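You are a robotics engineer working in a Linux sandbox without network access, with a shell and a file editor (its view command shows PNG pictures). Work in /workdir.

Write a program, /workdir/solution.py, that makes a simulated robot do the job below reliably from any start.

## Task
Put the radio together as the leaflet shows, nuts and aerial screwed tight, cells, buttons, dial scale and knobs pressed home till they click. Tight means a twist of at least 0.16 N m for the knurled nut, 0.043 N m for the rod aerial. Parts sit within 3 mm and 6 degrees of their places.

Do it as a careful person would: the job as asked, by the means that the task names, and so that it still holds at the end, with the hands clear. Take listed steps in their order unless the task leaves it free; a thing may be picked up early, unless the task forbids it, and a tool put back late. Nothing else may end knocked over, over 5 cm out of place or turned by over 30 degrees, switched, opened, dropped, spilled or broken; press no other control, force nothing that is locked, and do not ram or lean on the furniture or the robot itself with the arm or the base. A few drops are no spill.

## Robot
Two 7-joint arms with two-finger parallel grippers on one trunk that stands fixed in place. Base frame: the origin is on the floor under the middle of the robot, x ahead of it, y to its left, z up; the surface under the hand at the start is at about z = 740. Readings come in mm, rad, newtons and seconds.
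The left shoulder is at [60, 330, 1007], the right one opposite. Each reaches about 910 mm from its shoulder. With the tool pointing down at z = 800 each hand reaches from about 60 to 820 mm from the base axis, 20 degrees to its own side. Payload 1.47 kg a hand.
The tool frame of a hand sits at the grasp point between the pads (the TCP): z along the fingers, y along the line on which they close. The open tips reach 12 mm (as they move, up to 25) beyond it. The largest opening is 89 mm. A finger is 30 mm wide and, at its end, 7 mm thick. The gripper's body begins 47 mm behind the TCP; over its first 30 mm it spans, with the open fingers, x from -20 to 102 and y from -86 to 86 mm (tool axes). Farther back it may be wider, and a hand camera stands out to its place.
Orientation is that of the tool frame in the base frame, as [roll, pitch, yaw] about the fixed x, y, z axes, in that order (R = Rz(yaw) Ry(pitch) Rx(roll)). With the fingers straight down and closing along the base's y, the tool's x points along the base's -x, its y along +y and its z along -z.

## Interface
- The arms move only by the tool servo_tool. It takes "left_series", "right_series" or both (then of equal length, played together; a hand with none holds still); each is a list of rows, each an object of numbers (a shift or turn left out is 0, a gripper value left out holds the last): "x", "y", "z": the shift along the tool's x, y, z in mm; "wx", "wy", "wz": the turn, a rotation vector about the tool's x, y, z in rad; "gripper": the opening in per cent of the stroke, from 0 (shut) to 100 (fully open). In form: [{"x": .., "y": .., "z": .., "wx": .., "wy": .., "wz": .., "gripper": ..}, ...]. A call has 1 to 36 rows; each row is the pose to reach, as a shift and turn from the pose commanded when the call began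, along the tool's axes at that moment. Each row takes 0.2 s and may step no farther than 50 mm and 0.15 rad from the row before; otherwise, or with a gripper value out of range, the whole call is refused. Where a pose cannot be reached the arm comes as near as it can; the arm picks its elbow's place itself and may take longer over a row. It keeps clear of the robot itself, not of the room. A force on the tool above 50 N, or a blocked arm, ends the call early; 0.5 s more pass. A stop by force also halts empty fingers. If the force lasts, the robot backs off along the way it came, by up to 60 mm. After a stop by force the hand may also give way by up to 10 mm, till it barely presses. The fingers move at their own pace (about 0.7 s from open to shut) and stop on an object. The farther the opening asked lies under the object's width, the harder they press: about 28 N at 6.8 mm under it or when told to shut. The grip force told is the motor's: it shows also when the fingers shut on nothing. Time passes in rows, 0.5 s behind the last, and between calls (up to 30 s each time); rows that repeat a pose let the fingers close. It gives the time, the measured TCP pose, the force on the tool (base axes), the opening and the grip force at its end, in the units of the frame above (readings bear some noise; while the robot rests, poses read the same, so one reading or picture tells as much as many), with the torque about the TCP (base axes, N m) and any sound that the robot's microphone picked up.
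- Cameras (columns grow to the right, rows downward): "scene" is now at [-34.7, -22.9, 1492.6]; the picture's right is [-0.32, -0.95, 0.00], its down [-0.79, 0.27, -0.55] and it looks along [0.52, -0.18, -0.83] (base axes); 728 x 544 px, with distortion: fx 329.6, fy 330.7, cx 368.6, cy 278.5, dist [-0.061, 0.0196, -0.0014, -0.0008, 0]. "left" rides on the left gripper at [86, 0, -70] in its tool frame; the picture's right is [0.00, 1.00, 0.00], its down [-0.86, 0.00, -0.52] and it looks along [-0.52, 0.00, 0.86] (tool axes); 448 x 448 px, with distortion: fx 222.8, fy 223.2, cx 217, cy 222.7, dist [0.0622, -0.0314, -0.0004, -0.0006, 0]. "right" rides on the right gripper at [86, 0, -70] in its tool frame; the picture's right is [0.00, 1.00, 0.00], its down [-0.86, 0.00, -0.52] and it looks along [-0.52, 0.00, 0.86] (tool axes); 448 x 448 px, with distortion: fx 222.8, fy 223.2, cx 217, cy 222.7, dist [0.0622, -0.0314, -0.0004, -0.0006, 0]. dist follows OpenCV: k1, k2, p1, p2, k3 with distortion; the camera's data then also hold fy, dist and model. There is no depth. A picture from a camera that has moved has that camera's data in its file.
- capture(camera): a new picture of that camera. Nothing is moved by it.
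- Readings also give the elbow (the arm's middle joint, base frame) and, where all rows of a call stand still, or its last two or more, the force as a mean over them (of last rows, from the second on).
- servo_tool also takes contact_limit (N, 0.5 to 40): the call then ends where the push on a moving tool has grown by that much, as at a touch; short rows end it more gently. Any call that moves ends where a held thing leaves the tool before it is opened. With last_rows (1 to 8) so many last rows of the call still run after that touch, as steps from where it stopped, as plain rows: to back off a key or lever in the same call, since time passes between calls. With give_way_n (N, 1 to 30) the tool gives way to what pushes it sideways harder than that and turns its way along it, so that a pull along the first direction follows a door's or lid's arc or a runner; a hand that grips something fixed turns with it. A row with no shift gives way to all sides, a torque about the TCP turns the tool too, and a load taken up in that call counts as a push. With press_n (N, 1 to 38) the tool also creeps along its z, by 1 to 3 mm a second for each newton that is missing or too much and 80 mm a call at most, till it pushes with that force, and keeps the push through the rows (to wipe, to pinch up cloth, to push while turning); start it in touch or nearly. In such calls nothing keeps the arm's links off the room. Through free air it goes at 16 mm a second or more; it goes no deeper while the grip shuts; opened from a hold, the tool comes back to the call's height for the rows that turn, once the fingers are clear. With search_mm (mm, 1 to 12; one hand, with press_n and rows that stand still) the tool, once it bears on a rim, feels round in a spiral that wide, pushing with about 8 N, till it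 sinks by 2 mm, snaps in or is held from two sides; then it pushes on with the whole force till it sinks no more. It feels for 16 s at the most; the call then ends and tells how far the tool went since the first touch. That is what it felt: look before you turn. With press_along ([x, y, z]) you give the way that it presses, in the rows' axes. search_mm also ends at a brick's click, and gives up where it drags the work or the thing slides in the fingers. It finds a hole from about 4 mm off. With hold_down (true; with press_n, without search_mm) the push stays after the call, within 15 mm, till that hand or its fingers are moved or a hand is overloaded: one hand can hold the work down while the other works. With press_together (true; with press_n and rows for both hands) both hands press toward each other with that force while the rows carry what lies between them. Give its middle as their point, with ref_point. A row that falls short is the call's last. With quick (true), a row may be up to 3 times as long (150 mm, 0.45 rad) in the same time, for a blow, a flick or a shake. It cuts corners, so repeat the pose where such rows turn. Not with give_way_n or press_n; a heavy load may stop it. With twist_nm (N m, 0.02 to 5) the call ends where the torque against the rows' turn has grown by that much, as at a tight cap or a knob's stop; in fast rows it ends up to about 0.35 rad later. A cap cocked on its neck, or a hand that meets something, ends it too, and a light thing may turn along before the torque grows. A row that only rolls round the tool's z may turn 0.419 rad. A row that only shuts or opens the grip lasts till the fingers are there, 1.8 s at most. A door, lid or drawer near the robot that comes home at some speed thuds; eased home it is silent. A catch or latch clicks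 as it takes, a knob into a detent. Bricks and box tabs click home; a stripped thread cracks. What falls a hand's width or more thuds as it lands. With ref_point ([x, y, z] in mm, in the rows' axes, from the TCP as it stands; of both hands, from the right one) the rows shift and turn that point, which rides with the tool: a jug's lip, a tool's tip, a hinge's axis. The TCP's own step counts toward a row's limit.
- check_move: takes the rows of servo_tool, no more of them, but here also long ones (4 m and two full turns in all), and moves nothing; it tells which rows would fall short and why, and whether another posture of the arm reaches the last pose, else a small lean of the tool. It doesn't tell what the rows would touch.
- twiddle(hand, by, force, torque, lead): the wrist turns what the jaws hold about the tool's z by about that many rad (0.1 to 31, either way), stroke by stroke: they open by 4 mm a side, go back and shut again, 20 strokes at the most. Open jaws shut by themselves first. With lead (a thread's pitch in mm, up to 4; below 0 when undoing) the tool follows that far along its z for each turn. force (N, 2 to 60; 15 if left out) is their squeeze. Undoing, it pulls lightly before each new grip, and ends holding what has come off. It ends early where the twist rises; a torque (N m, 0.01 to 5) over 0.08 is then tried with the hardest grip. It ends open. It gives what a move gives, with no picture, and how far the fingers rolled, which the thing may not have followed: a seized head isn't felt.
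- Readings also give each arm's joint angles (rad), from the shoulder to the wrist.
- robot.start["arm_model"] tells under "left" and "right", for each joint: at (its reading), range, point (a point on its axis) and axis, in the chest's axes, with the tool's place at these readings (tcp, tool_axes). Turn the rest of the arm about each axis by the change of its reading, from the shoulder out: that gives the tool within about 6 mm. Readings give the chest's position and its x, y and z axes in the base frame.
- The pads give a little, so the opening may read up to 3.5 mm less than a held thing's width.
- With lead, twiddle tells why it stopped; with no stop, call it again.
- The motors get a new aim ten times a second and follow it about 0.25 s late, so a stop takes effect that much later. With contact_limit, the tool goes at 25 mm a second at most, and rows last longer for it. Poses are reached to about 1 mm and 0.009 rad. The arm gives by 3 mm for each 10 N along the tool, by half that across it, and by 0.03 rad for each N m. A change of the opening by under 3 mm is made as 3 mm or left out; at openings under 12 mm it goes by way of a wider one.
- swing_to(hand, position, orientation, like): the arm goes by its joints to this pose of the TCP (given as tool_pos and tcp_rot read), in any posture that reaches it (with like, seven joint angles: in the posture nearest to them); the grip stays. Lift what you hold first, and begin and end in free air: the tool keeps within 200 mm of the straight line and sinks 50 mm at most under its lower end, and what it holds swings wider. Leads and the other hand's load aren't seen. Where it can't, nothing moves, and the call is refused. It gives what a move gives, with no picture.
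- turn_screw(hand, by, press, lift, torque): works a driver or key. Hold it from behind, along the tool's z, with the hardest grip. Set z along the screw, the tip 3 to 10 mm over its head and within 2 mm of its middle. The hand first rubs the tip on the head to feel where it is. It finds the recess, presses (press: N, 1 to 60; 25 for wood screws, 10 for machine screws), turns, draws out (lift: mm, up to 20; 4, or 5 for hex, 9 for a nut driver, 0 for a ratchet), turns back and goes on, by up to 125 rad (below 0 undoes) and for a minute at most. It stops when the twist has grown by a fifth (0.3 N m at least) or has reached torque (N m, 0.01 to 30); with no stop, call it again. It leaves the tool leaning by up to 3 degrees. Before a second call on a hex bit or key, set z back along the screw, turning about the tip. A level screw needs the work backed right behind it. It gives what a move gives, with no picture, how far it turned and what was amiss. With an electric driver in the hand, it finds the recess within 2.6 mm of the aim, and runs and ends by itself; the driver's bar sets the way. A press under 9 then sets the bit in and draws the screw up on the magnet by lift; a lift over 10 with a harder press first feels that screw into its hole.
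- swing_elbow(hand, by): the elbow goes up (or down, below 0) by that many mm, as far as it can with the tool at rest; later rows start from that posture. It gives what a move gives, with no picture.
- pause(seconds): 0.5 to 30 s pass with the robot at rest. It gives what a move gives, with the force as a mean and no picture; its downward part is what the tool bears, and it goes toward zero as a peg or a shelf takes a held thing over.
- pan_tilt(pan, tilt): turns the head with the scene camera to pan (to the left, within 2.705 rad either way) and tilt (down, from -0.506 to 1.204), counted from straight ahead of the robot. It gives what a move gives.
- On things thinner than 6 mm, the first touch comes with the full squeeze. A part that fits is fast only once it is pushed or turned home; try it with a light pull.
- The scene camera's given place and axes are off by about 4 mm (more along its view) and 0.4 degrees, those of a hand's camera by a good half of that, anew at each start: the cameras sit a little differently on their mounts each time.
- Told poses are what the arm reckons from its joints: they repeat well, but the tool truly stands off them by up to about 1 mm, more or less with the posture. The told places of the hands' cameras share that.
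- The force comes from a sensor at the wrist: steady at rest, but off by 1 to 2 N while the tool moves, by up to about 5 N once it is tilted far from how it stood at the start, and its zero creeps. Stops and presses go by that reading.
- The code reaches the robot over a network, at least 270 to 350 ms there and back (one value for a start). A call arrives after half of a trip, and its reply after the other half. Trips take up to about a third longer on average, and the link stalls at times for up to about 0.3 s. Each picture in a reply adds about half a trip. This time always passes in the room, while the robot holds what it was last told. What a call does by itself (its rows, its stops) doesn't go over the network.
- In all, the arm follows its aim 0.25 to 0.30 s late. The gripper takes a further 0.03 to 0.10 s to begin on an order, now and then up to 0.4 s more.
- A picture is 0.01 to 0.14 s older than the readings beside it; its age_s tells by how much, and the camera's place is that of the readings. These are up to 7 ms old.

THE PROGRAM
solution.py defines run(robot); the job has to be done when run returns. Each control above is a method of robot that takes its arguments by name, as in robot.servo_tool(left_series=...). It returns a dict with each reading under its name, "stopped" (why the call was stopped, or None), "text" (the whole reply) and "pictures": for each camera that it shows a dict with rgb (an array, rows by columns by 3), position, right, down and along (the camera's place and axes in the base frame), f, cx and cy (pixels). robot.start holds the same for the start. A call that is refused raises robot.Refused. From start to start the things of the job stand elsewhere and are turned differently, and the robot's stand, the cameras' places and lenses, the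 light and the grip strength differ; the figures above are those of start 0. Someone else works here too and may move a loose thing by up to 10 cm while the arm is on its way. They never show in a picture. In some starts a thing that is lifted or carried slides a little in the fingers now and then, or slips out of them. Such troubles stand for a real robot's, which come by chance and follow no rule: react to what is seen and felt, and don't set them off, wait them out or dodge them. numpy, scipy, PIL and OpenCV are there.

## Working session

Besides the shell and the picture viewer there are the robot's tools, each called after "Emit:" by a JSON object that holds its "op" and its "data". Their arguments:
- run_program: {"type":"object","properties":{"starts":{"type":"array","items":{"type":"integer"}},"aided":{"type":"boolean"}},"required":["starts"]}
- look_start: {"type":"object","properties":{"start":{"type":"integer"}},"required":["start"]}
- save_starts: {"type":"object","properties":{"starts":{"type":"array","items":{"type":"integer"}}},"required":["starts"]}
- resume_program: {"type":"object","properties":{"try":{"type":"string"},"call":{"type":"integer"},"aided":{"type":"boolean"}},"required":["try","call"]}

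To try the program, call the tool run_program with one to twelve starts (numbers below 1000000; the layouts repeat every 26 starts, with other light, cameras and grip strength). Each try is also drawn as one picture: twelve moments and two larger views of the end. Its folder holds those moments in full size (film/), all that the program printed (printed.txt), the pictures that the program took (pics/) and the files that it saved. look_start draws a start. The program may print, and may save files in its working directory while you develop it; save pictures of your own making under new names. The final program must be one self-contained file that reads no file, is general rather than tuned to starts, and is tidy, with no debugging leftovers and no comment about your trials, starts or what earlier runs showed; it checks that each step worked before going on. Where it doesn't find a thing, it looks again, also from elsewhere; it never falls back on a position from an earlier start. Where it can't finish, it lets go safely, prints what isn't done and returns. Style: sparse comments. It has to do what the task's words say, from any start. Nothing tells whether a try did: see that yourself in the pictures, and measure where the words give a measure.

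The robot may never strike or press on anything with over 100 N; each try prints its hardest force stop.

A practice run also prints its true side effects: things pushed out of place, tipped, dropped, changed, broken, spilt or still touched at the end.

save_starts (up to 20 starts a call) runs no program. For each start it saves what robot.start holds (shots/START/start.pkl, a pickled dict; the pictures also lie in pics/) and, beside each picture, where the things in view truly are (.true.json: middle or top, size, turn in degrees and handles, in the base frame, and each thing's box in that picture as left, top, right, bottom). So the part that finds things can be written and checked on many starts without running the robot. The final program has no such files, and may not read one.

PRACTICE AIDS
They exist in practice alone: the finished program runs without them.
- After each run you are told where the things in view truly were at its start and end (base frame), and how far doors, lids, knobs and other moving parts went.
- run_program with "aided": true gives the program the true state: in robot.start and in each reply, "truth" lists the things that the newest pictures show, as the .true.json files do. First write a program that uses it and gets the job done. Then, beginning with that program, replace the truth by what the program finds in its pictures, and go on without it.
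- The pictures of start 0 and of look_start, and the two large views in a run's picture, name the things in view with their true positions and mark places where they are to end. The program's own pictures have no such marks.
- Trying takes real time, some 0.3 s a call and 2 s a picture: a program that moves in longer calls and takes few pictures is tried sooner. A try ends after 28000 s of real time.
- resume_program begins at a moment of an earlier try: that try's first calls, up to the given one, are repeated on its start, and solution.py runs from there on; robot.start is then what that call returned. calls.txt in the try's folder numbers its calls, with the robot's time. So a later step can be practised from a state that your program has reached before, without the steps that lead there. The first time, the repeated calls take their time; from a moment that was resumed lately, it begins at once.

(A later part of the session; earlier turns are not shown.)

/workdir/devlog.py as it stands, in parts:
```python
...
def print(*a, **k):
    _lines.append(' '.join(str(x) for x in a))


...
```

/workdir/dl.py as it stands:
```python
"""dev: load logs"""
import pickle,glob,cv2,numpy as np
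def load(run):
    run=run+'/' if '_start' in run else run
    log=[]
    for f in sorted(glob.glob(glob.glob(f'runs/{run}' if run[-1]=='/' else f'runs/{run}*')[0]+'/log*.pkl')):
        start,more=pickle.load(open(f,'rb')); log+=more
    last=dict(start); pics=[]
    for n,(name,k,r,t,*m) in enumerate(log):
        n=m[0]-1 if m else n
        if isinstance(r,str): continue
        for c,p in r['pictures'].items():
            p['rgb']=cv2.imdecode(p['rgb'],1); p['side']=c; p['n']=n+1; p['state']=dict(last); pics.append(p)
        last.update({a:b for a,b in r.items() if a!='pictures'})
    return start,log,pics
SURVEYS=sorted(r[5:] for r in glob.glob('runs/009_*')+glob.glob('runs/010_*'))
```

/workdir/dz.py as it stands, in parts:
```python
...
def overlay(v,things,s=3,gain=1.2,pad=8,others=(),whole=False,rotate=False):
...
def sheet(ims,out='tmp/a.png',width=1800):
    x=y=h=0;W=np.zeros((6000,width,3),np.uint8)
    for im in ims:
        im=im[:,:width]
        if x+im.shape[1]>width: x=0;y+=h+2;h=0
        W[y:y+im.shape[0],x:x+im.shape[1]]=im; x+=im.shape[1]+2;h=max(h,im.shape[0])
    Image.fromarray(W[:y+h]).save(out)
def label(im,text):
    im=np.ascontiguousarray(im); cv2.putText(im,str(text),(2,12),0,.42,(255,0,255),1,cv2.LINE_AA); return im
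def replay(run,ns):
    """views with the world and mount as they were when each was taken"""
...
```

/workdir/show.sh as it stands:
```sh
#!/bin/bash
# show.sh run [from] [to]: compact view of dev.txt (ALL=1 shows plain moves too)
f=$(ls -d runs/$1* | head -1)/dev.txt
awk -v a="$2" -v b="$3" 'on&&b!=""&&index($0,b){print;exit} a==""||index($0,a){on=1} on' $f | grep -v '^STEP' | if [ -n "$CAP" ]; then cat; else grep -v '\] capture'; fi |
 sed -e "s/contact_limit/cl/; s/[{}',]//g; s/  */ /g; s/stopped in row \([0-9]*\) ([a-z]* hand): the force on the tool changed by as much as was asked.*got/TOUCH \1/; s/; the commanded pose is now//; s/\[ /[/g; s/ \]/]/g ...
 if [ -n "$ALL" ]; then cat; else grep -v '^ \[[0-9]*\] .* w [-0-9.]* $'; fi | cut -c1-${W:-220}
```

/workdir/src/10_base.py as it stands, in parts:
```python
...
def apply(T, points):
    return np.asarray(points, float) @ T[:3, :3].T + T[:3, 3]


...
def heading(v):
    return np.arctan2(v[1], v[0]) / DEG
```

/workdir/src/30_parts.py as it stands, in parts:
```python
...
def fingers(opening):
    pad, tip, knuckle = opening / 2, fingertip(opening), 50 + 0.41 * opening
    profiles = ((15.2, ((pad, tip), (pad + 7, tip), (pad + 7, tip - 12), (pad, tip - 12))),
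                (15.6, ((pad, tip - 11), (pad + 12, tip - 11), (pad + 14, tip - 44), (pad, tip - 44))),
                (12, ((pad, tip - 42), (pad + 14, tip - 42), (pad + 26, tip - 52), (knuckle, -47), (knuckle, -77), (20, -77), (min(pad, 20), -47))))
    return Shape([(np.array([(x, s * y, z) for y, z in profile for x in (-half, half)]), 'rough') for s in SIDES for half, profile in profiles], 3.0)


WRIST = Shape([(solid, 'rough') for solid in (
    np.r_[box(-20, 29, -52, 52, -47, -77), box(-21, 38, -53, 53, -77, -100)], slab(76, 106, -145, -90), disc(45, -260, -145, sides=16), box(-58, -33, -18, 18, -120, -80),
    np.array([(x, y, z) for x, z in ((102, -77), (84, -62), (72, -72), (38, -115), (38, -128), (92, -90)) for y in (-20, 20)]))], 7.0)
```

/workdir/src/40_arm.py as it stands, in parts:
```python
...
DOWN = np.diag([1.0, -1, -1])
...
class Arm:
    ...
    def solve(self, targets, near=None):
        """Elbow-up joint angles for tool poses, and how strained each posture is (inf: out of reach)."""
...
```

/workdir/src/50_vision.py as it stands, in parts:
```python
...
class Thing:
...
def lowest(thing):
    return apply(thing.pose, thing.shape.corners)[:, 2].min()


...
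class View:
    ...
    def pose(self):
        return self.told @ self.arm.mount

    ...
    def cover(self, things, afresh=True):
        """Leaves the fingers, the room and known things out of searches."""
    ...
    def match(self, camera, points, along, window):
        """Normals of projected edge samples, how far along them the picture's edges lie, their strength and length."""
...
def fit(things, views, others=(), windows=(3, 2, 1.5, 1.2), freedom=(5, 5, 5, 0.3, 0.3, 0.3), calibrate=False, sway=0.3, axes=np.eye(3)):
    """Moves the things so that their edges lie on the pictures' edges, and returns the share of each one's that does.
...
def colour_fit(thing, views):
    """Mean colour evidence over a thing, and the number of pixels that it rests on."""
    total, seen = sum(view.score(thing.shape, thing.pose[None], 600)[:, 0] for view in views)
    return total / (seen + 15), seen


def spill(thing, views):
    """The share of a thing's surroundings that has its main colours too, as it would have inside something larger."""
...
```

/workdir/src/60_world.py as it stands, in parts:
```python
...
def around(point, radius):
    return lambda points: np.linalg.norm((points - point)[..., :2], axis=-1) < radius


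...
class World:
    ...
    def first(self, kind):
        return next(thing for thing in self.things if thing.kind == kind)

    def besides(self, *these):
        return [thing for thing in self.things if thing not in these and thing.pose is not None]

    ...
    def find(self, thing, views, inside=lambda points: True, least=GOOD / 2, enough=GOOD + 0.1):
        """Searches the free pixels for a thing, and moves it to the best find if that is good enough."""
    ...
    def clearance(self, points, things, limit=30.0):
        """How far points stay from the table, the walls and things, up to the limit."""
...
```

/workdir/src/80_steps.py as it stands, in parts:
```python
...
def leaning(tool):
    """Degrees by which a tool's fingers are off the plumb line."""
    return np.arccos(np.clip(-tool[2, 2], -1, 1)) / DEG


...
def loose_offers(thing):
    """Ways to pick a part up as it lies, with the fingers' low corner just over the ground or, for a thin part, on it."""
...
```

```bash
cd /workdir && cat > low.py <<'E'
"""low.py: collect the weakest locates into tmp/low.pkl and draw them"""
from dz import *
import re,collections
cases=[]
for f in sorted(glob.glob('runs/02[678]*/dev.txt')):
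    caps=[];seen=collections.Counter()
    for l in open(f):
        m=re.match(r'    \[(\d+)\] capture',l)
        if m: caps.append(int(m[1]))
        m=re.match(r'  locate (.*) True ([\d.]+) \[([^\]]*)\].*tilt ([\d.]+)',l)
        if m and float(m[2])<.47 and caps[-1]-caps[-2]==2 and not seen[m[1]]:
            seen[m[1]]+=1; cases.append((f.split('/')[1],m[1],tuple(caps[-2:]),np.array(m[3].split(),float),float(m[2])))
pickle.dump(cases,open('tmp/low.pkl','wb')); ims=[]
for run,kind,ns,at,q in cases:
    try: w,arms,vs=replay(run,ns)
    except Exception as e: continue
    t=min([t for t in w.besides() if t.kind==kind],key=lambda t:np.linalg.norm(t.middle-at))
    for v in vs: v.cover(w.besides(t))
    ok=w.find(t,vs,around(t.middle,40+t.shape.radius),.1,.7)
    print(run,kind,ns,q,'->',round(t.quality,2),fit([Thing(kind,t.pose)],vs,w.besides(t)),np.round(colour_fit(t,vs),1),round(spill(t,vs),2),round(leaning(t.pose@pose(R=DOWN))),flush=True)
    ims+=[label(overlay(v,[t],220,1,others=w.besides(t),pad=10),f'{run[-2:]} {v.n}') for v in vs]
sheet(ims)
E
python3 low.py
```

```text
026_start4 transformer (67, 69) 0.4 -> 0.45 [0.56] [   0.9 1641.8] 0.0 0
026_start4 amplifier (255, 257) 0.44 -> 0.46 [0.48] [   1.5 2282.7] 0.0 3
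026_start5 transformer (56, 58) 0.38 -> 0.38 [0.42] [   1.7 1798.4] 0.09 0
026_start6 transformer (35, 37) 0.43 -> 0.47 [0.56] [   1.7 1663.6] 0.1 0
026_start9 nut (436, 438) 0.41 -> 0.43 [0.84] [   0.2 1556.5] 0.0 0
027_start2 nut (347, 349) 0.36 -> 0.36 [0.87] [  -0.1 1702.6] 0.0 0
027_start6 amplifier (137, 139) 0.46 -> 0.44 [0.52] [   1.2 1971.3] 0.0 4
028_start13 nut (1201, 1203) 0.4 -> 0.57 [0.78] [  1.8 127.5] 0.0 0
028_start13 red button (1441, 1443) 0.4 -> 0.0 [0.1] [ -1.8 123.6] 0.0 26
028_start13 aerial (2185, 2187) 0.35 -> 0.2 [0.28] [   0.6 1860.8] 0.05 24
028_start14 transformer (54, 56) 0.44 -> 0.44 [0.47] [  1.2 680.3] 0.0 0
028_start15 transformer (68, 70) 0.37 -> 0.37 [0.67] [   1.8 1162.8] 0.35 0
028_start15 cell (723, 725) 0.46 -> 0.45 [0.56] [   0.8 2183.9] 0.0 0
028_start15 amplifier (1091, 1093) 0.39 -> 0.39 [0.75] [   0.2 5244.8] 0.1 104
028_start15 nut (1110, 1112) 0.37 -> 0.38 [0.44] [  1.9 378.2] 0.0 90
028_start15 blue button (1533, 1535) 0.44 -> 0.51 [0.52] [  1.6 359.6] 0.0 90
028_start15 aerial (1781, 1783) 0.44 -> 0.36 [0.38] [   1.6 6029.8] 0.02 90
028_start17 handle (575, 577) 0.37 -> 0.37 [0.53] [   1.1 5585. ] 0.21 90
028_start17 yellow button (1018, 1020) 0.45 -> 0.45 [0.61] [  1.8 648. ] 0.0 90
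028_start17 aerial (1455, 1457) 0.4 -> 0.26 [0.39] [  0.7 743.1] 0.01 90
028_start17 amplifier (1523, 1525) 0.43 -> 0.43 [0.79] [    0.6 11350.7] 0.17 98
028_start19 nut (560, 562) 0.38 -> 0.38 [0.78] [   0.1 1794.1] 0.0 0
028_start21 aerial (1284, 1286) 0.4 -> 0.12 [0.23] [   0.3 1391.5] 0.15 25
028_start23 handle (656, 658) 0.39 -> 0.39 [0.51] [   1.2 4849.3] 0.22 90
028_start23 yellow button (1135, 1137) 0.45 -> 0.45 [0.58] [  1.8 724. ] 0.0 90
028_start24 cell (265, 267) 0.44 -> 0.44 [0.66] [  0.9 163.3] 0.0 0
```

View /workdir/tmp/a.png

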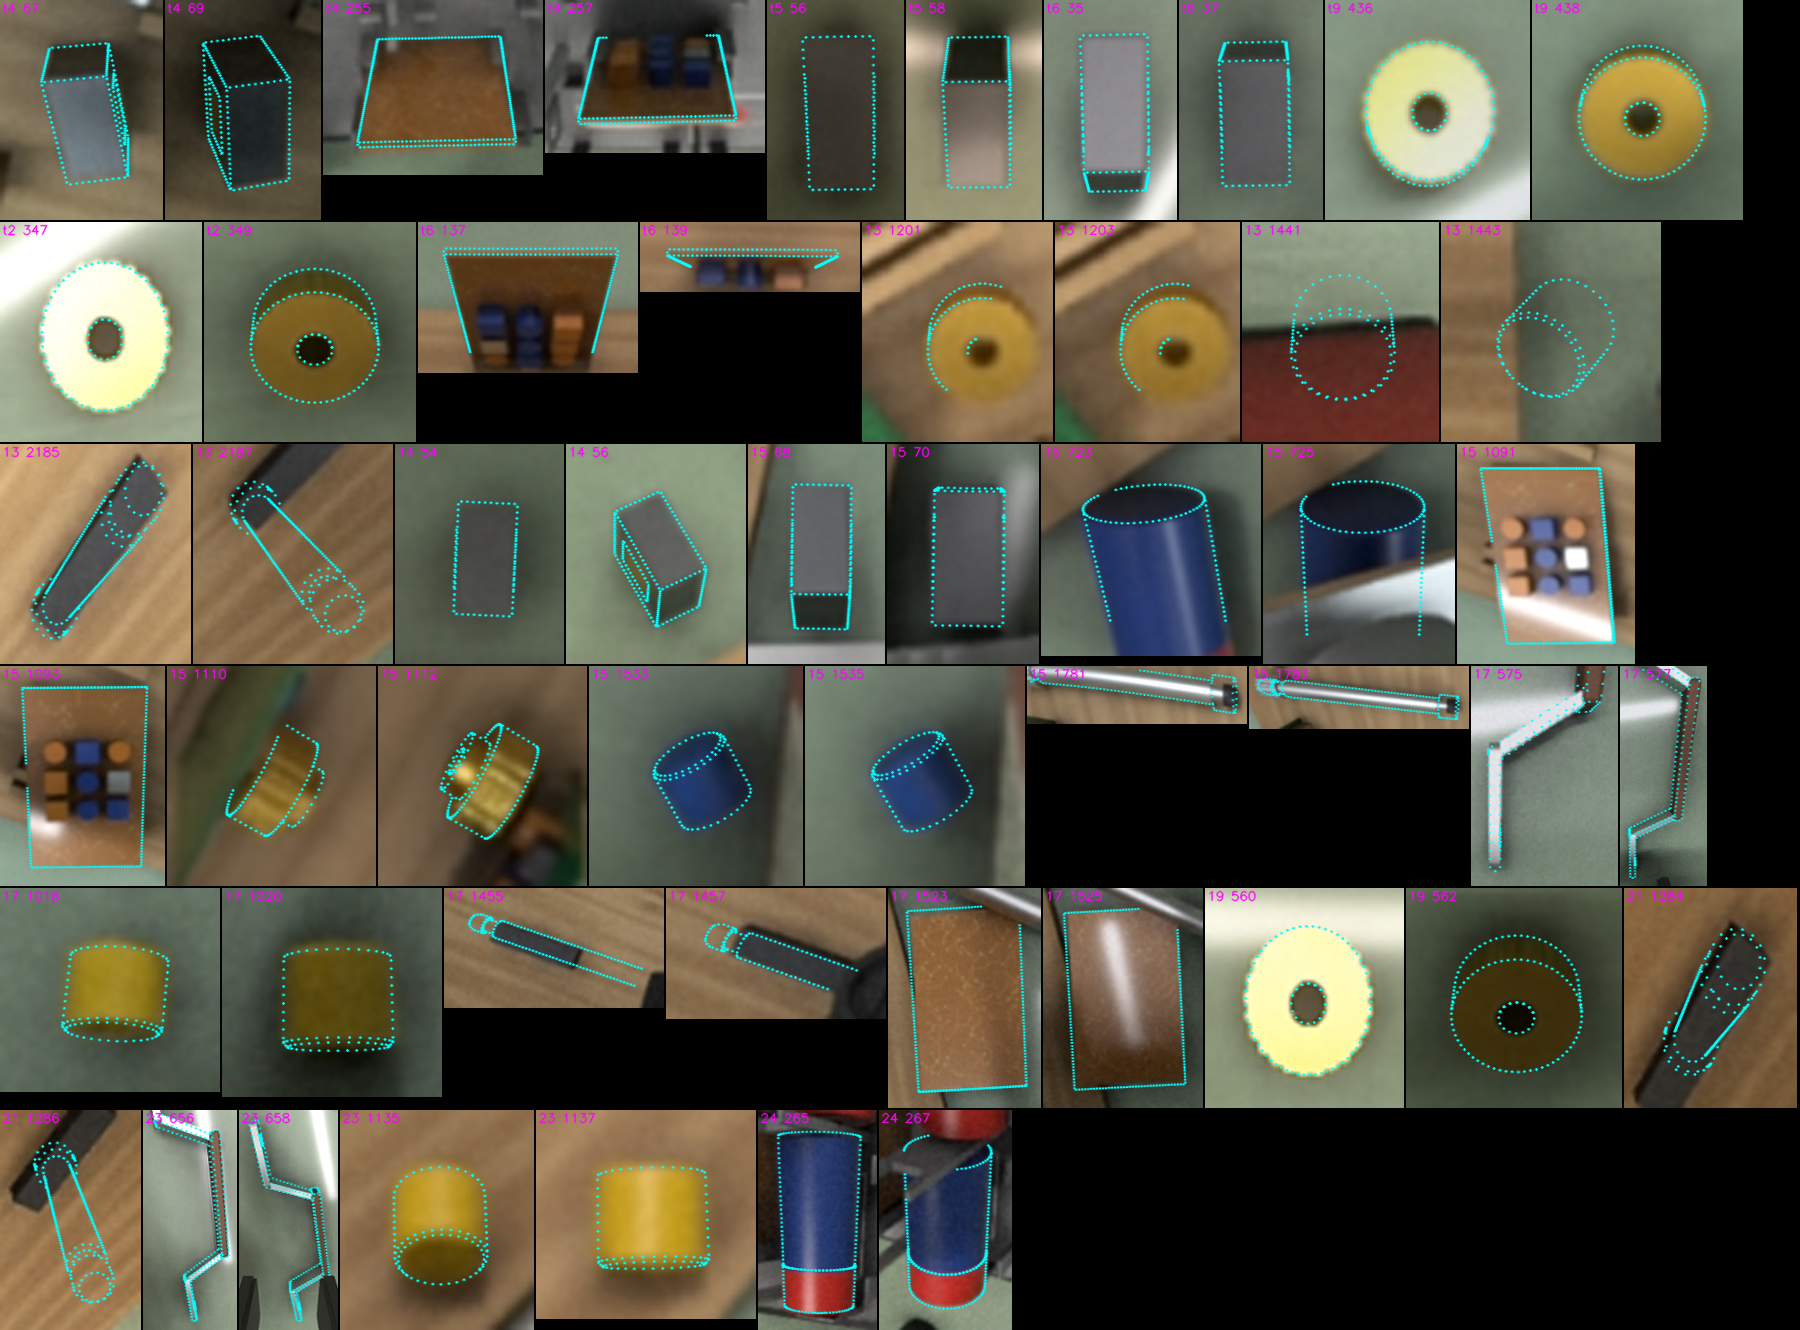

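```bash
cd /workdir && for f in runs/02[5678]*/dev.txt; do echo -n "$(echo $f | cut -d/ -f2) $(grep -c '^===' $f): "; grep -B3 "slipped out\|has turned in" $f | grep "left the tool\|slipped\|turned" | sed -e 's/.*\[\([-0-9.]*\), \([-0-9.]*\), \([0-9.]*\)\] F.*/z\3/; s/: the .* has \(.\).*/\/\1;/' | tr '\n' ' '; echo; done; CAP=1 W=150 ./show.sh 028_start17 '=== 2' '=== 3' | head -40;  CAP=1 W=150 ./show.sh 028_start23 '=== 2' '=== 3' | head -24; CAP=1 W=150 ./show.sh 028_start15 '=== 2' '=== 3' | head -24
```

```text
025_start0 4: 
026_start1 1: 
026_start10 10: z805.3 panel: the panel slipped out of the right hand 
026_start11 1: 
026_start12 19: 
026_start2 1: 
026_start3 1: 
026_start4 3: z931.1 transformer: the transformer slipped out of the right hand 
026_start5 9: 
026_start6 2: 
026_start7 9: 
026_start8 9: 
026_start9 20: z810.9 nut: the nut slipped out of the left hand 
027_start1 12: z949.4 speaker: the speaker slipped out of the right hand 
027_start2 20: 
027_start5 12: z867.0 amplifier: the amplifier slipped out of the right hand z862.1 amplifier: the amplifier slipped out of the right hand nut: the nut slipped out of the right hand z810.9 nut: the nut slipped out of the right hand 
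027_start6 6: 
028_start13 20: 
028_start14 11: z916.4 transformer/s; 
028_start15 20: z823.6 speaker/s; cell/t; z837.5 cabinet/t; z791.5 nut/s; z811.7 nut/s; z939.3 yellow button/s; 
028_start16 20: 
028_start17 20: 
028_start19 20: 
028_start21 20: 
028_start22 20: z874.5 cabinet/s; z833.0 handle/s; 
028_start23 20: z930.1 cell/s; z900.8 rod/s; z877.2 cabinet/s; 
028_start24 20: 
=== 2 amplifier at call 154
 [157] capture right
 [159] capture right
 [161] capture right
 locate amplifier True 0.56 [660.75 -22.81 783.01] moved [-0.65 0.6 0.02] tilt 3.6 
 DROP amplifier
amplifier: test drop
 [173] capture right
 locate amplifier True 0.73 [707.99 -116.73 750.47] moved [17.61 -71.08 -7.53] tilt 93.0 
 fetch amplifier
 fetch yellow button
 fetch aerial
 [176] capture right
 [178] capture right
 locate aerial True 0.6 [669.09 -159.32 802.3] moved [-1.95 -0.45 -0.18] tilt 0.0 
 [184] capture left
amplifier: the left hand cannot reach [669. -153. 910.]
 [188] capture right
 locate amplifier True 0.66 [707.75 -116.14 750.48] moved [-0.24 0.6 0.48] tilt 93.0 
 fetch amplifier
 fetch yellow button
 fetch aerial
 [190] capture right
 [192] capture right
 locate aerial True 0.64 [668.9 -159.16 802.3] moved [-0.18 0.16 0.] tilt 0.0 
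 DROP aerial
amplifier: test drop
 [204] capture right
 locate amplifier True 0.63 [713.6 -116.76 749.96] moved [5.85 -0.62 -0.04] tilt 97.6 
 fetch amplifier
 fetch yellow button
 fetch tuner
 [212] capture left
 [214] capture left
 locate tuner True 0.61 [662.85 -100.09 777.96] moved [-1.93 -0.62 -0.05] tilt 4.0 
 DROP tuner
amplifier: test drop
 [229] capture right
 locate amplifier True 0.49 [715.71 -117.84 749.96] moved [2.11 -1.08 -0.04] tilt 97.6 
 fetch amplifier
=== 2 amplifier at call 180
 [185] capture right
 [187] capture right
 [189] capture right
 locate amplifier True 0.66 [705.15 -13.27 786.16] moved [1.3 2.11 3.17] tilt 4.8 
 DROP amplifier
amplifier: test drop
 [203] capture left
 locate amplifier True 0.59 [683.08 17.43 760.12] moved [-10.7 12.27 2.12] tilt 64.4 
 fetch amplifier
 fetch nut
 [205] capture left
 [207] capture left
 locate nut True 0.77 [607.94 32.4 754.55] moved [-1.86 -0.05 0.] tilt 0.0 
 DROP nut
amplifier: test drop
 [219] capture left
 locate amplifier True 0.6 [687.77 12.73 758.15] moved [4.7 -4.7 0.15] tilt 115.3 
 fetch amplifier
 fetch tuner
 [224] capture left
 [226] capture left
 locate tuner True 0.52 [703.26 -90.37 778.03] moved [0.26 0.24 0.01] tilt 4.4 
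 [234] capture right
=== 2 amplifier at call 411
 [416] capture right
 [420] capture right
 [424] capture right
 locate amplifier True 0.6 [653.58 -63.52 782.98] moved [-0.28 -1.68 -0.01] tilt 1.9 
 [426] 775.2 servo r 9 cl: 5 [662.1 -63.8 870.2] F [0.0 0.7 1.1] w 58.0 TOUCH 3
 [427] 776.6 servo r 9 cl: 5 [662.3 -63.9 870.1] F [0.0 0.6 1.1] w 58.0 TOUCH 3
amplifier: the fingers met something over the amplifier
 [433] capture right
 [435] capture right
 [437] capture right
 locate amplifier True 0.63 [654.06 -63.35 782.99] moved [0.48 0.16 0.] tilt 3.0 
 [439] 794.8 servo r 9 cl: 5 [659.6 -61.9 868.0] F [-0.2 -0.3 1.3] w 58.0 TOUCH 3
 [440] 796.4 servo r 9 cl: 5 [659.9 -61.7 868.0] F [-0.1 -0.2 0.9] w 58.0 TOUCH 3
amplifier: the fingers met something over the amplifier
 [446] capture right
 [450] capture right
 [452] capture right
 locate amplifier True 0.52 [654.75 -63.11 782.99] moved [0.69 0.24 -0.] tilt 3.9 
 [454] 817.8 servo r 8 cl: 5 [654.0 -62.9 843.8] F [0.2 0.2 0.2] w 58.0 TOUCH 5
 [455] 819.2 servo r 4 cl: 5 [655.0 -63.2 843.2] F [0.0 0.1 0.4] w 58.0 TOUCH 3
amplifier: the fingers met something over the amplifier
 [461] capture right
 [463] capture right
```

```bash
cd /workdir && cat e8.py; CAP=1 W=130 ./show.sh 028_start13 '=== 2' '=== 3' | head -44; python3 - <<'E'
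from dz import *
ims=[]
for run,ns in (('028_start17',(173,188,229)),('028_start23',(203,219,234)),('028_start13',(176,))):
    w,arms,vs=replay(run,ns); ims+=[label(v.rgb[:400].copy(),f'{run} {v.n}') for v in vs]
start,log,pics=dl.load('028_start13'); ims+=[label(p['rgb'][:400].copy(),p['n']) for p in pics if 176<p['n']<300][::3][:9]
sheet(ims)
E
```

```text
_lift, _screw, _do2, DROPPED = Hand.lift, Job.screw, Job.do, set()


def _spec():
    here = np.r_[LOG.start['right_tool_pos'], LOG.start['left_tool_pos']]
    return next((v for k, v in SPEC.items() if np.abs(here - k).max() < 1.5), (0, []))


def _drop_lift(self):
    _lift(self)
    seed, kinds = _spec(); thing = self.held
    wanted = 'all' in kinds or 'small' in kinds and thing.kind not in ('cabinet', 'panel') or any(thing.kind.startswith(k) for k in kinds)
    if wanted and thing not in DROPPED and not (thing.kind == 'cell' and any(t.kind == 'cell' for t in DROPPED)):
        DROPPED.add(thing)
        rng = np.random.default_rng(seed * 100 + JOB.world.things.index(thing))
        self.glide(shifted(self.aim, Z * (10 if thing.kind in LARGE else 35)))
        for _ in range(20):
            a = rng.uniform(0, 6.28); T = nudged(self.aim, np.r_[rng.uniform(-25, 25, 2), 0, np.array([np.cos(a), np.sin(a), 0]) * rng.uniform(0.2, 0.3 if thing.kind in LARGE else 0.8)])
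            if np.isfinite(self.solve(T, self.joints)[1][0]) and self.clearance([T]) > 5:
                self.glide(T); break
        print('  DROP', thing.kind)
        self.let_go(self.width + 10); self.call('pause', seconds=1.0)
        raise Trouble('test drop')


def _quick_screw(self, step):
    return _screw(self, step) if not _spec()[1] else True


def _do_on(self, step):
    try:
        _do2(self, step)
    except Trouble as e:
        if not _spec()[1] or step.kind in ('cabinet', 'panel'): raise
        print('Not fitted', step.kind); step.thing.mounted = False
        for hand in self.hands:
            if hand.held: self.set_down(hand)


def _prep(self, _p=Job.prepare):
    global ATTEMPTS
    if _spec()[1]: ATTEMPTS = 5
    _p(self)


Hand.lift, Job.screw, Job.do, Job.prepare = _drop_lift, _quick_screw, _do_on, _prep
=== 2 amplifier at call 157
 [160] capture right
 [162] capture right
 [164] capture right
 locate amplifier True 0.59 [704.68 -62.39 782.99] moved [1.38 0.64 -0.01] tilt 4.0 
 DROP amplifier
amplifier: test drop
 [176] capture right
 locate amplifier False
 [180] capture right
 locate amplifier False
 [184] capture right
 locate amplifier False
 [186] capture right
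 [188] capture right
 [190] capture right
 [192] capture right
 [194] capture right
 [196] capture right
 [198] capture right
 [200] capture right
 [202] capture left
 [204] capture left
 [207] capture left
 [209] capture left
 [213] capture right
 locate amplifier False
 [215] capture right
 locate amplifier False
 [217] capture right
 locate amplifier False
 [219] capture right
 locate amplifier False
 [222] capture right
 locate amplifier False
 [226] capture right
 locate amplifier True 0.36 [818.56 -440.18 765.06] moved [61.07 179.16 15.06] tilt 120.5 
 fetch amplifier
 [231] capture right
 [235] capture right
 locate amplifier False
 locate amplifier False
 [239] capture right
 locate amplifier False
```

View /workdir/tmp/a.png

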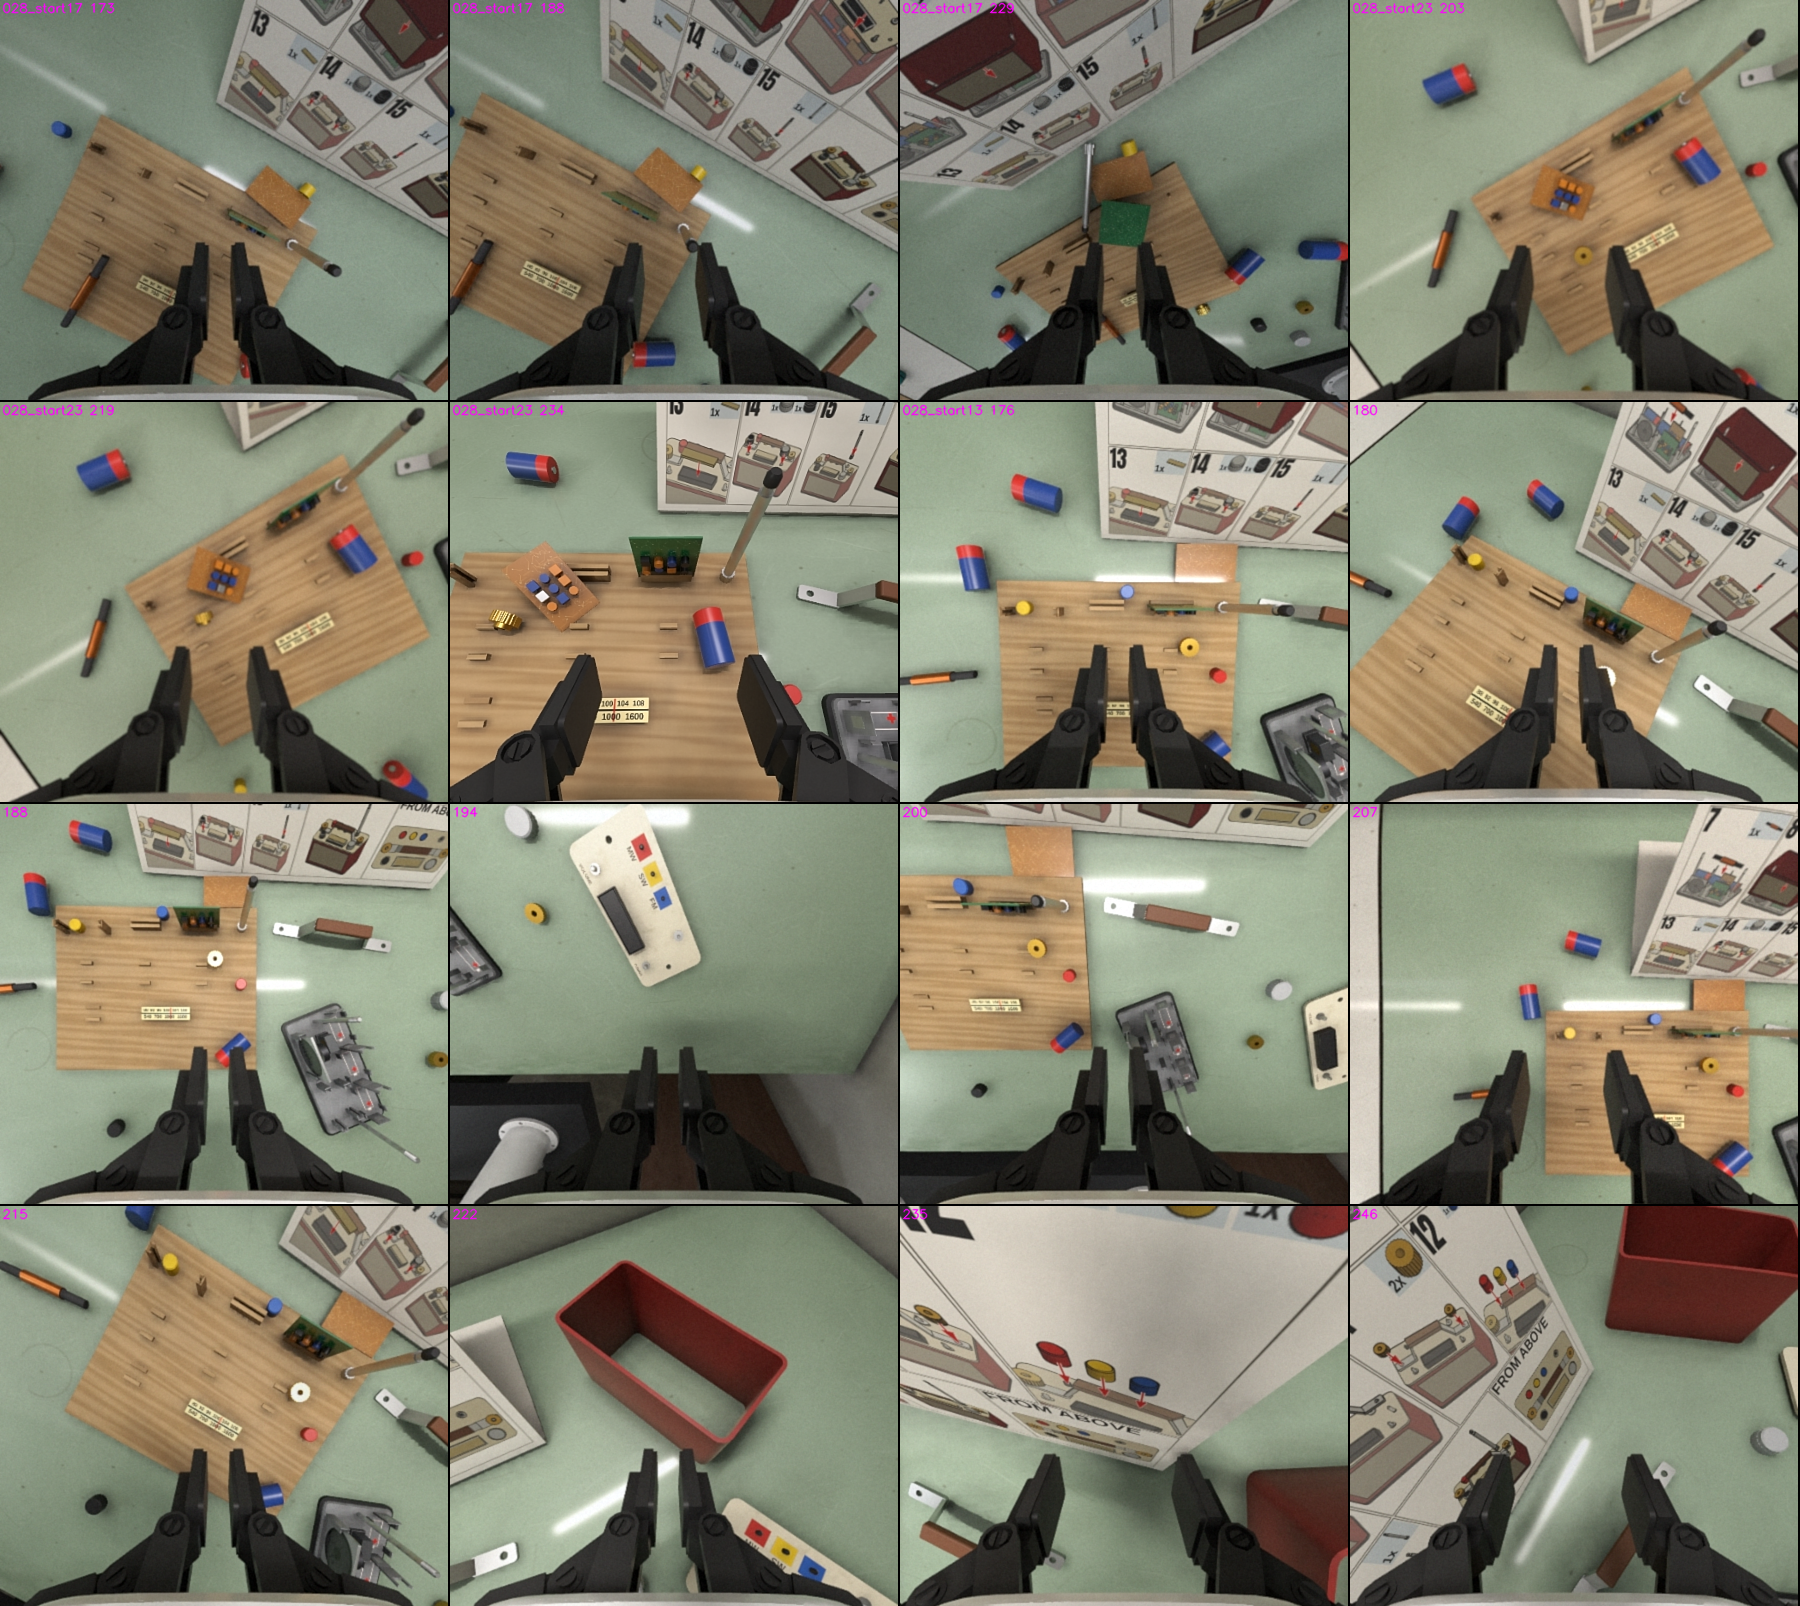

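```bash
cd /workdir && cp -r src tmp/src_028 && cat ed.py && python3 - <<'E'
from dz import *
import collections
for run,n in (('028_start17',176),('028_start23',205),('028_start23',224)):
    w,arms,vs=replay(run,(n,)); t=w.first('amplifier'); print(run,t.middle,t.pose[2,:3],lowest(t))
    offers=loose_offers(t)
    for h in arms.values():
        st=h.solve([o[1] for o in offers])[1] if offers else []
        for o,s in zip(offers,st):
            pts=apply(o[1],np.concatenate([a for sh in (fingers(50),WRIST) for a in (sh.face,sh.corners)]))
            print(h.side,round(o[0],1),round(leaning(o[1])),round(heading(o[1][:3,0])),round(s,1),{x.kind:round(float(c),1) for x in w.besides() if (c:=w.clearance(pts,[x],3))<1})
E
```

```text
import os
def sub(f,a,b,n=1):
    f=f if os.path.exists(f) else [g for g in ('src/'+x for x in os.listdir('src')) if g[4:].startswith(f)][0]
    s=open(f).read(); assert s.count(a)>=1,(f,a); assert n==0 or s.count(a)==1,('many',f,a); open(f,'w').write(s.replace(a,b))

def block(f,start,end,new):
    f=[g for g in ('src/'+x for x in os.listdir('src')) if g[4:].startswith(f)][0]
    s=open(f).read(); a=s.index(start); b=s.index(end,a+1) if end else len(s); open(f,'w').write(s[:a]+new+s[b:])
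028_start17 [ 707.99 -116.73  750.47] [ 0.32  0.95 -0.05] 740.0
left 1.3 18 79 inf {}
left 2.1 18 79 inf {'leaflet': 0.8}
left 2.1 18 79 inf {}
left 2.1 27 72 inf {}
left 2.5 39 66 inf {'aerial': -3.8}
left 2.8 52 58 inf {'aerial': -3.5}
left 2.2 31 87 inf {'leaflet': -0.7}
left 1.3 18 -101 inf {}
left 2.1 18 -101 inf {'aerial': 0.9}
left 2.1 18 -101 inf {'leaflet': 0.8}
left 2.1 27 -95 inf {'leaflet': -0.2}
left 2.5 39 -89 inf {'leaflet': -0.7}
left 2.8 52 -81 inf {'leaflet': -0.7}
left 2.2 31 -110 inf {'aerial': -3.1}
right 1.3 18 79 inf {}
right 2.1 18 79 inf {'leaflet': 0.8}
right 2.1 18 79 inf {}
right 2.1 27 72 0.4 {}
right 2.5 39 66 0.4 {'aerial': -3.8}
right 2.8 52 58 0.7 {'aerial': -3.5}
right 2.2 31 87 inf {'leaflet': -0.7}
right 1.3 18 -101 inf {}
right 2.1 18 -101 inf {'aerial': 0.9}
right 2.1 18 -101 inf {'leaflet': 0.8}
right 2.1 27 -95 inf {'leaflet': -0.2}
right 2.5 39 -89 inf {'leaflet': -0.7}
right 2.8 52 -81 inf {'leaflet': -0.7}
right 2.2 31 -110 0.4 {'aerial': -3.1}
028_start23 [683.08  17.43 760.12] [0.01 0.9  0.43] 746.951391827229
left 1.6 0 40 0.1 {'tray': -4.9}
left 2.9 0 40 0.1 {'tray': -4.9}
left 1.7 0 40 0.1 {'tray': -1.6}
left 1.2 20 39 0.2 {'tray': -3.2}
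left 1.6 35 39 0.4 {'tray': -1.6}
left 2.2 50 39 0.7 {'tray': -1.4}
left 1.6 0 -140 0.1 {'tray': -4.9}
left 1.7 0 -140 0.1 {'tray': -1.6}
left 2.9 0 -140 0.2 {'tray': -4.7}
left 2.7 20 -140 inf {'tray': -4.6}
left 3.2 35 -140 inf {'tray': -4.9}
left 0.9 25 -141 0.2 {'tray': -3.1}
right 1.6 0 40 0.1 {'tray': -4.9}
right 2.9 0 40 0.2 {'tray': -4.9}
right 1.7 0 40 0.1 {'tray': -1.6}
right 1.2 20 39 0.1 {'tray': -3.2}
right 1.6 35 39 0.2 {'tray': -1.6}
right 2.2 50 39 0.4 {'tray': -1.4}
right 1.6 0 -140 0.7 {'tray': -4.9}
right 1.7 0 -140 0.6 {'tray': -1.6}
right 2.9 0 -140 0.9 {'tray': -4.7}
right 2.7 20 -140 inf {'tray': -4.6}
right 3.2 35 -140 inf {'tray': -4.9}
right 0.9 25 -141 0.2 {'tray': -3.1}
028_start23 [687.77  12.73 758.15] [ 0.01  0.9  -0.43] 745.8662594632357
left 1.2 1 -137 0.2 {'tray': -3.7, 'nut': -4.1}
left 1.6 1 -137 0.1 {'tray': -3.8, 'nut': -3.0}
left 2.7 1 -137 0.2 {'tray': -3.8, 'nut': 0.3}
left 2.4 20 -137 inf {'tray': -3.5}
left 3.0 35 -137 inf {'tray': -4.6}
left 0.8 25 -136 0.2 {'tray': -4.6, 'nut': -2.3}
left 1.2 1 43 0.1 {'tray': -3.8}
left 2.7 1 43 0.1 {'tray': -3.8}
left 1.6 1 43 0.1 {'tray': -3.8, 'nut': -2.6}
left 1.0 20 44 0.2 {'tray': -4.8, 'nut': -4.2}
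left 1.6 35 44 0.4 {'tray': -5.0, 'nut': -4.3}
left 2.3 50 44 0.7 {'tray': -4.9, 'nut': -1.7}
right 1.2 1 -137 0.6 {'tray': -3.7, 'nut': -4.1}
right 1.6 1 -137 0.4 {'tray': -3.8, 'nut': -3.0}
right 2.7 1 -137 1.3 {'tray': -3.8, 'nut': 0.3}
right 2.4 20 -137 inf {'tray': -3.5}
right 3.0 35 -137 inf {'tray': -4.6}
right 0.8 25 -136 0.2 {'tray': -4.6, 'nut': -2.3}
right 1.2 1 43 0.2 {'tray': -3.8}
right 2.7 1 43 0.8 {'tray': -3.8}
right 1.6 1 43 0.1 {'tray': -3.8, 'nut': -2.6}
right 1.0 20 44 0.1 {'tray': -4.8, 'nut': -4.2}
right 1.6 35 44 0.2 {'tray': -5.0, 'nut': -4.3}
right 2.3 50 44 0.4 {'tray': -4.9, 'nut': -1.7}
```

```bash
cd /workdir && CAP=1 W=130 ./show.sh 028_start17 '=== 3' 'meet' | grep -v 'capture' ; W=130 ./show.sh 028_start21 '=== 3' 'meet';  CAP=1 W=130 ./show.sh 028_start21 '=== 16' 'load' | tr '\n' ';' | sed 's/\] capture [a-z]*;//g' | tr ';' '\n'; CAP=1 W=130 ./show.sh 028_start23 '=== 16' '=== 17' | tr '\n' ';' | sed 's/\] capture [a-z]*;//g' | tr ';' '\n' | head -40
```

```text
=== 3 tuner at call 229
 locate tuner True 0.48 [669.14 -95.89 763.38] moved [-9.87 -17.22 -89.34] tilt 90.0 
 locate tuner True 0.72 [668.32 -95.83 771.35] moved [-0.82 0.05 7.98] tilt 90.0 
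 fetch tuner
 locate tuner True 0.71 [669.5 -96.47 771.66] moved [1.18 -0.63 0.3] tilt 90.0 
 [267] 504.2 servo r 8 cl: 2.5 [330.2 -33.0 770.8] F [-0.1 0.2 0.1] w 56.1 TOUCH 8
 [268] 505.5 servo r 3 cl: 2.5 [330.2 -32.9 770.8] F [-0.3 0.2 0.0] w 56.1 TOUCH 2
 locate tuner True 0.77 [330.76 -29.83 753.13] moved [0.76 0.17 8.23] tilt 90.0 
tuner: the fingers found 0.0 mm not the tuner
 locate tuner True 0.68 [317.97 -32.85 751.47] moved [-12.79 -3.01 1.47] tilt 90.0 
 locate tuner True 0.78 [318.56 -31.21 753.14] moved [0.59 1.64 1.68] tilt 90.0 
tuner: the fingers found 0.0 mm not the tuner
 locate tuner True 0.7 [302.04 -35.37 751.71] moved [-16.52 -4.16 1.71] tilt 90.0 
 locate tuner True 0.78 [302.46 -34.12 752.82] moved [0.42 1.25 1.11] tilt 90.0 
 meet 0.8620429496929679 [464.84 -31.43 963.29] [-0.75 -0.43 -0.5] [0.43 0.25 -0.87] [0.43 0.25 -0.87 -0.5 0.87 0.]
=== 3 tuner at call 253
 locate tuner True 0.75 [654.69 -88.97 777.91] moved [-1.27 -2.7 -0.07] tilt 2.4 
 DROP tuner
tuner: test drop
 locate tuner True 0.76 [702.31 -60.35 749.81] moved [43.76 30.28 -8.19] tilt 86.8 
 locate tuner True 0.52 [707.26 -61.14 754.28] moved [4.95 -0.79 4.47] tilt 83.7 
tuner: the fingers found 0.0 mm not the tuner
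 locate tuner True 0.68 [703.05 -39.69 753.08] moved [-4.21 21.45 3.08] tilt 85.9 
 locate tuner True 0.6 [704.64 -39.7 750.78] moved [1.59 -0.01 -2.3] tilt 79.9 
 meet 0.4880244976517477 [467.47 -29.91 959.88] [-0.56 -0.32 -0.77] [0.66 0.38 -0.64] [0.29 0.17 -0.94 0.5 -0.87 -0.]
=== 16 dial scale at call 1108
 [1116 [1118 locate dial scale True 0.88 [534.02 -40.78 757.75] moved [-2.17 -1.59 -1.79] tilt 0.0 
 DROP dial scale
dial scale: test drop
 [1129 locate dial scale True 0.71 [515.19 -66.7 749.9] moved [-6.93 -14.3 -8.1] tilt 0.0 
 [1133 [1135 locate dial scale True 0.8 [515.32 -66.63 749.9] moved [0.12 0.07 0.] tilt 0.0 
dial scale: the fingers found 0.0 mm not the dial scale
 [1143 locate dial scale True 0.8 [518.51 -60. 747.44] moved [3.19 6.64 -10.56] tilt 0.0 
 [1146 [1148 locate dial scale True 0.89 [517.3 -59.63 749.9] moved [-1.2 0.37 2.46] tilt 0.0 
 [1156 load kept 0.79 [0.25 -0.02 0.25 -0.24 -0.05 0.52]
=== 16 dial scale at call 1225
 [1226] 2061.9 servo r 1 g86 [610.5 -307.2 884.6] F [1.0 -0.9 0.3] w 85.9 hardest press of base trunk or arm so far: 57 N | stops 
 [1227] 2063.3 servo r 2 [610.2 -307.1 930.9] F [1.4 -1.0 0.4] w 85.9 hardest press of base trunk or arm so far: 57 N | stops so f
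 [1228] 2068.1 swing r [503.5 -42.6 930.2] F [1.0 -0.9 0.1] w 85.9 hardest press of base trunk or arm so far: 57 N | stops so far:
 [1229] 2069.6 servo r 3 [503.8 -42.7 848.6] F [0.9 -1.0 0.5] w 85.9 hardest press of base trunk or arm so far: 57 N | stops so fa
 [1230 [1231] 2071.6 servo r 3 [579.4 -42.3 824.1] F [0.9 -0.3 0.7] w 85.9 hardest press of base trunk or arm so far: 57 N | stops so fa
 [1232 locate dial scale True 0.84 [583.92 -41.29 758.39] moved [0.05 1.3 -0.82] tilt 0.0 
 [1233] 2073.3 servo r 1 g86 [584.4 -41.0 803.7] F [0.8 -0.9 0.7] w 85.9 hardest press of base trunk or arm so far: 57 N | stops s
 [1234] 2075.4 servo r 6 cl: 5 [584.0 -41.5 775.1] F [1.0 -0.8 0.6] w 85.9 hardest press of base trunk or arm so far: 57 N | stops
 [1235] 2077.1 servo r 2 g0 [584.1 -41.6 775.5] F [1.2 -0.9 0.5] w 67.9 hardest press of base trunk or arm so far: 57 N | stops so
 [1236] 2078.7 servo r 3 [583.9 -41.5 815.5] F [1.3 -0.6 0.1] w 67.9 hardest press of base trunk or arm so far: 57 N | stops so fa
 [1237] 2079.9 servo r 2 [583.3 -41.4 850.1] F [1.1 -0.9 -0.1] w 67.9 hardest press of base trunk or arm so far: 57 N | stops so f
 [1238] 2081.7 servo r 3 [601.5 -20.4 850.0] F [1.1 -0.7 -0.1] w 67.9 hardest press of base trunk or arm so far: 57 N | stops so f
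 DROP dial scale
 [1239] 2083.2 servo r 2 g78 [601.5 -20.3 850.1] F [1.1 -0.8 0.4] w 78.1 hardest press of base trunk or arm so far: 57 N | stops s
 [1240] 2085.0 pause r seconds: 1.0 [601.5 -20.3 850.1] F [1.2 -0.6 0.3] w 78.1 hardest press of base trunk or arm so far: 57 N | 
dial scale: test drop
 [1241] 2086.6 servo r 3 [605.2 -16.8 931.3] F [0.8 -0.6 0.3] w 78.1 hardest press of base trunk or arm so far: 57 N | stops so fa
 [1242 locate dial scale True 0.69 [599.01 -15.48 749.9] moved [-0.11 1.25 -8.1] tilt 0.0 
 [1243] 2088.6 servo r 1 g86 [605.2 -16.9 931.2] F [1.1 -0.8 0.1] w 85.9 hardest press of base trunk or arm so far: 57 N | stops s
 [1244] 2093.3 swing r [662.4 0.6 870.4] F [1.0 -0.8 0.2] w 85.9 hardest press of base trunk or arm so far: 57 N | stops so far: 8
 [1245] 2094.6 servo r 2 [675.8 7.3 840.0] F [0.8 -0.9 0.6] w 85.9 hardest press of base trunk or arm so far: 57 N | stops so far:
 [1246 [1247] 2097.0 servo r 1 [662.4 -0.3 869.1] F [1.1 -0.8 0.3] w 85.9 hardest press of base trunk or arm so far: 57 N | stops so far
 [1248] 2099.4 swing r [604.2 -13.5 869.3] F [1.0 -0.9 0.3] w 85.9 hardest press of base trunk or arm so far: 57 N | stops so far:
 [1249] 2100.6 servo r 2 [604.2 -14.1 815.4] F [1.2 -0.5 0.4] w 85.9 hardest press of base trunk or arm so far: 57 N | stops so fa
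 [1250 locate dial scale True 0.81 [600.15 -15.23 749.9] moved [1.14 0.25 0.] tilt 180.0 
 [1251] 2103.8 servo l 1 g36 [299.9 430.2 1060.6] F [-0.6 -0.1 0.4] w 36.0 hardest press of base trunk or arm so far: 57 N | stops
 [1252] 2105.2 servo r 2 [603.8 -13.5 869.6] F [1.0 -0.8 0.0] w 85.9 hardest press of base trunk or arm so far: 57 N | stops so fa
 [1253] 2107.7 swing r [585.6 -417.8 984.5] F [1.1 -0.5 0.1] w 85.9 hardest press of base trunk or arm so far: 57 N | stops so far
 [1254] 2110.2 swing r [329.6 -639.6 1060.2] F [1.3 -0.7 0.1] w 85.9 hardest press of base trunk or arm so far: 57 N | stops so fa
 [1255] 2113.5 swing l [574.9 71.0 869.8] F [-0.4 0.0 0.6] w 36.0 hardest press of base trunk or arm so far: 57 N | stops so far: 
 [1256] 2115.3 servo l 1 [575.4 69.8 845.4] F [-0.5 -0.2 0.3] w 36.0 hardest press of base trunk or arm so far: 57 N | stops so fa
 [1257 [1258] 2117.3 servo l 3 [596.6 -1.2 820.3] F [-0.4 0.1 0.5] w 36.0 hardest press of base trunk or arm so far: 57 N | stops so far
 [1259 locate dial scale True 0.88 [596.68 -15.86 749.9] moved [-3.47 -0.63 0.] tilt 180.0 
 [1260] 2119.3 servo l 1 g36 [596.4 -15.6 800.2] F [-0.4 -0.1 0.4] w 36.0 hardest press of base trunk or arm so far: 57 N | stops 
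 [1261] 2121.4 servo l 6 cl: 5 [597.0 -15.6 779.3] F [-0.8 0.1 1.5] w 36.0 hardest press of base trunk or arm so far: 57 N | stops
 [1262] 2122.8 servo l 2 cl: 5 [597.2 -15.8 779.3] F [-0.7 0.0 1.1] w 36.0 hardest press of base trunk or arm so far: 57 N | stops
 [1263] 2124.0 servo l 1 [596.5 -16.2 799.8] F [-0.4 -0.3 0.7] w 36.0 hardest press of base trunk or arm so far: 57 N | stops so f
dial scale: the fingers met something over the dial scale
 [1264] 2125.3 servo l 2 [595.5 -15.7 869.7] F [-0.6 -0.1 0.2] w 36.0 hardest press of base trunk or arm so far: 57 N | stops so f
```

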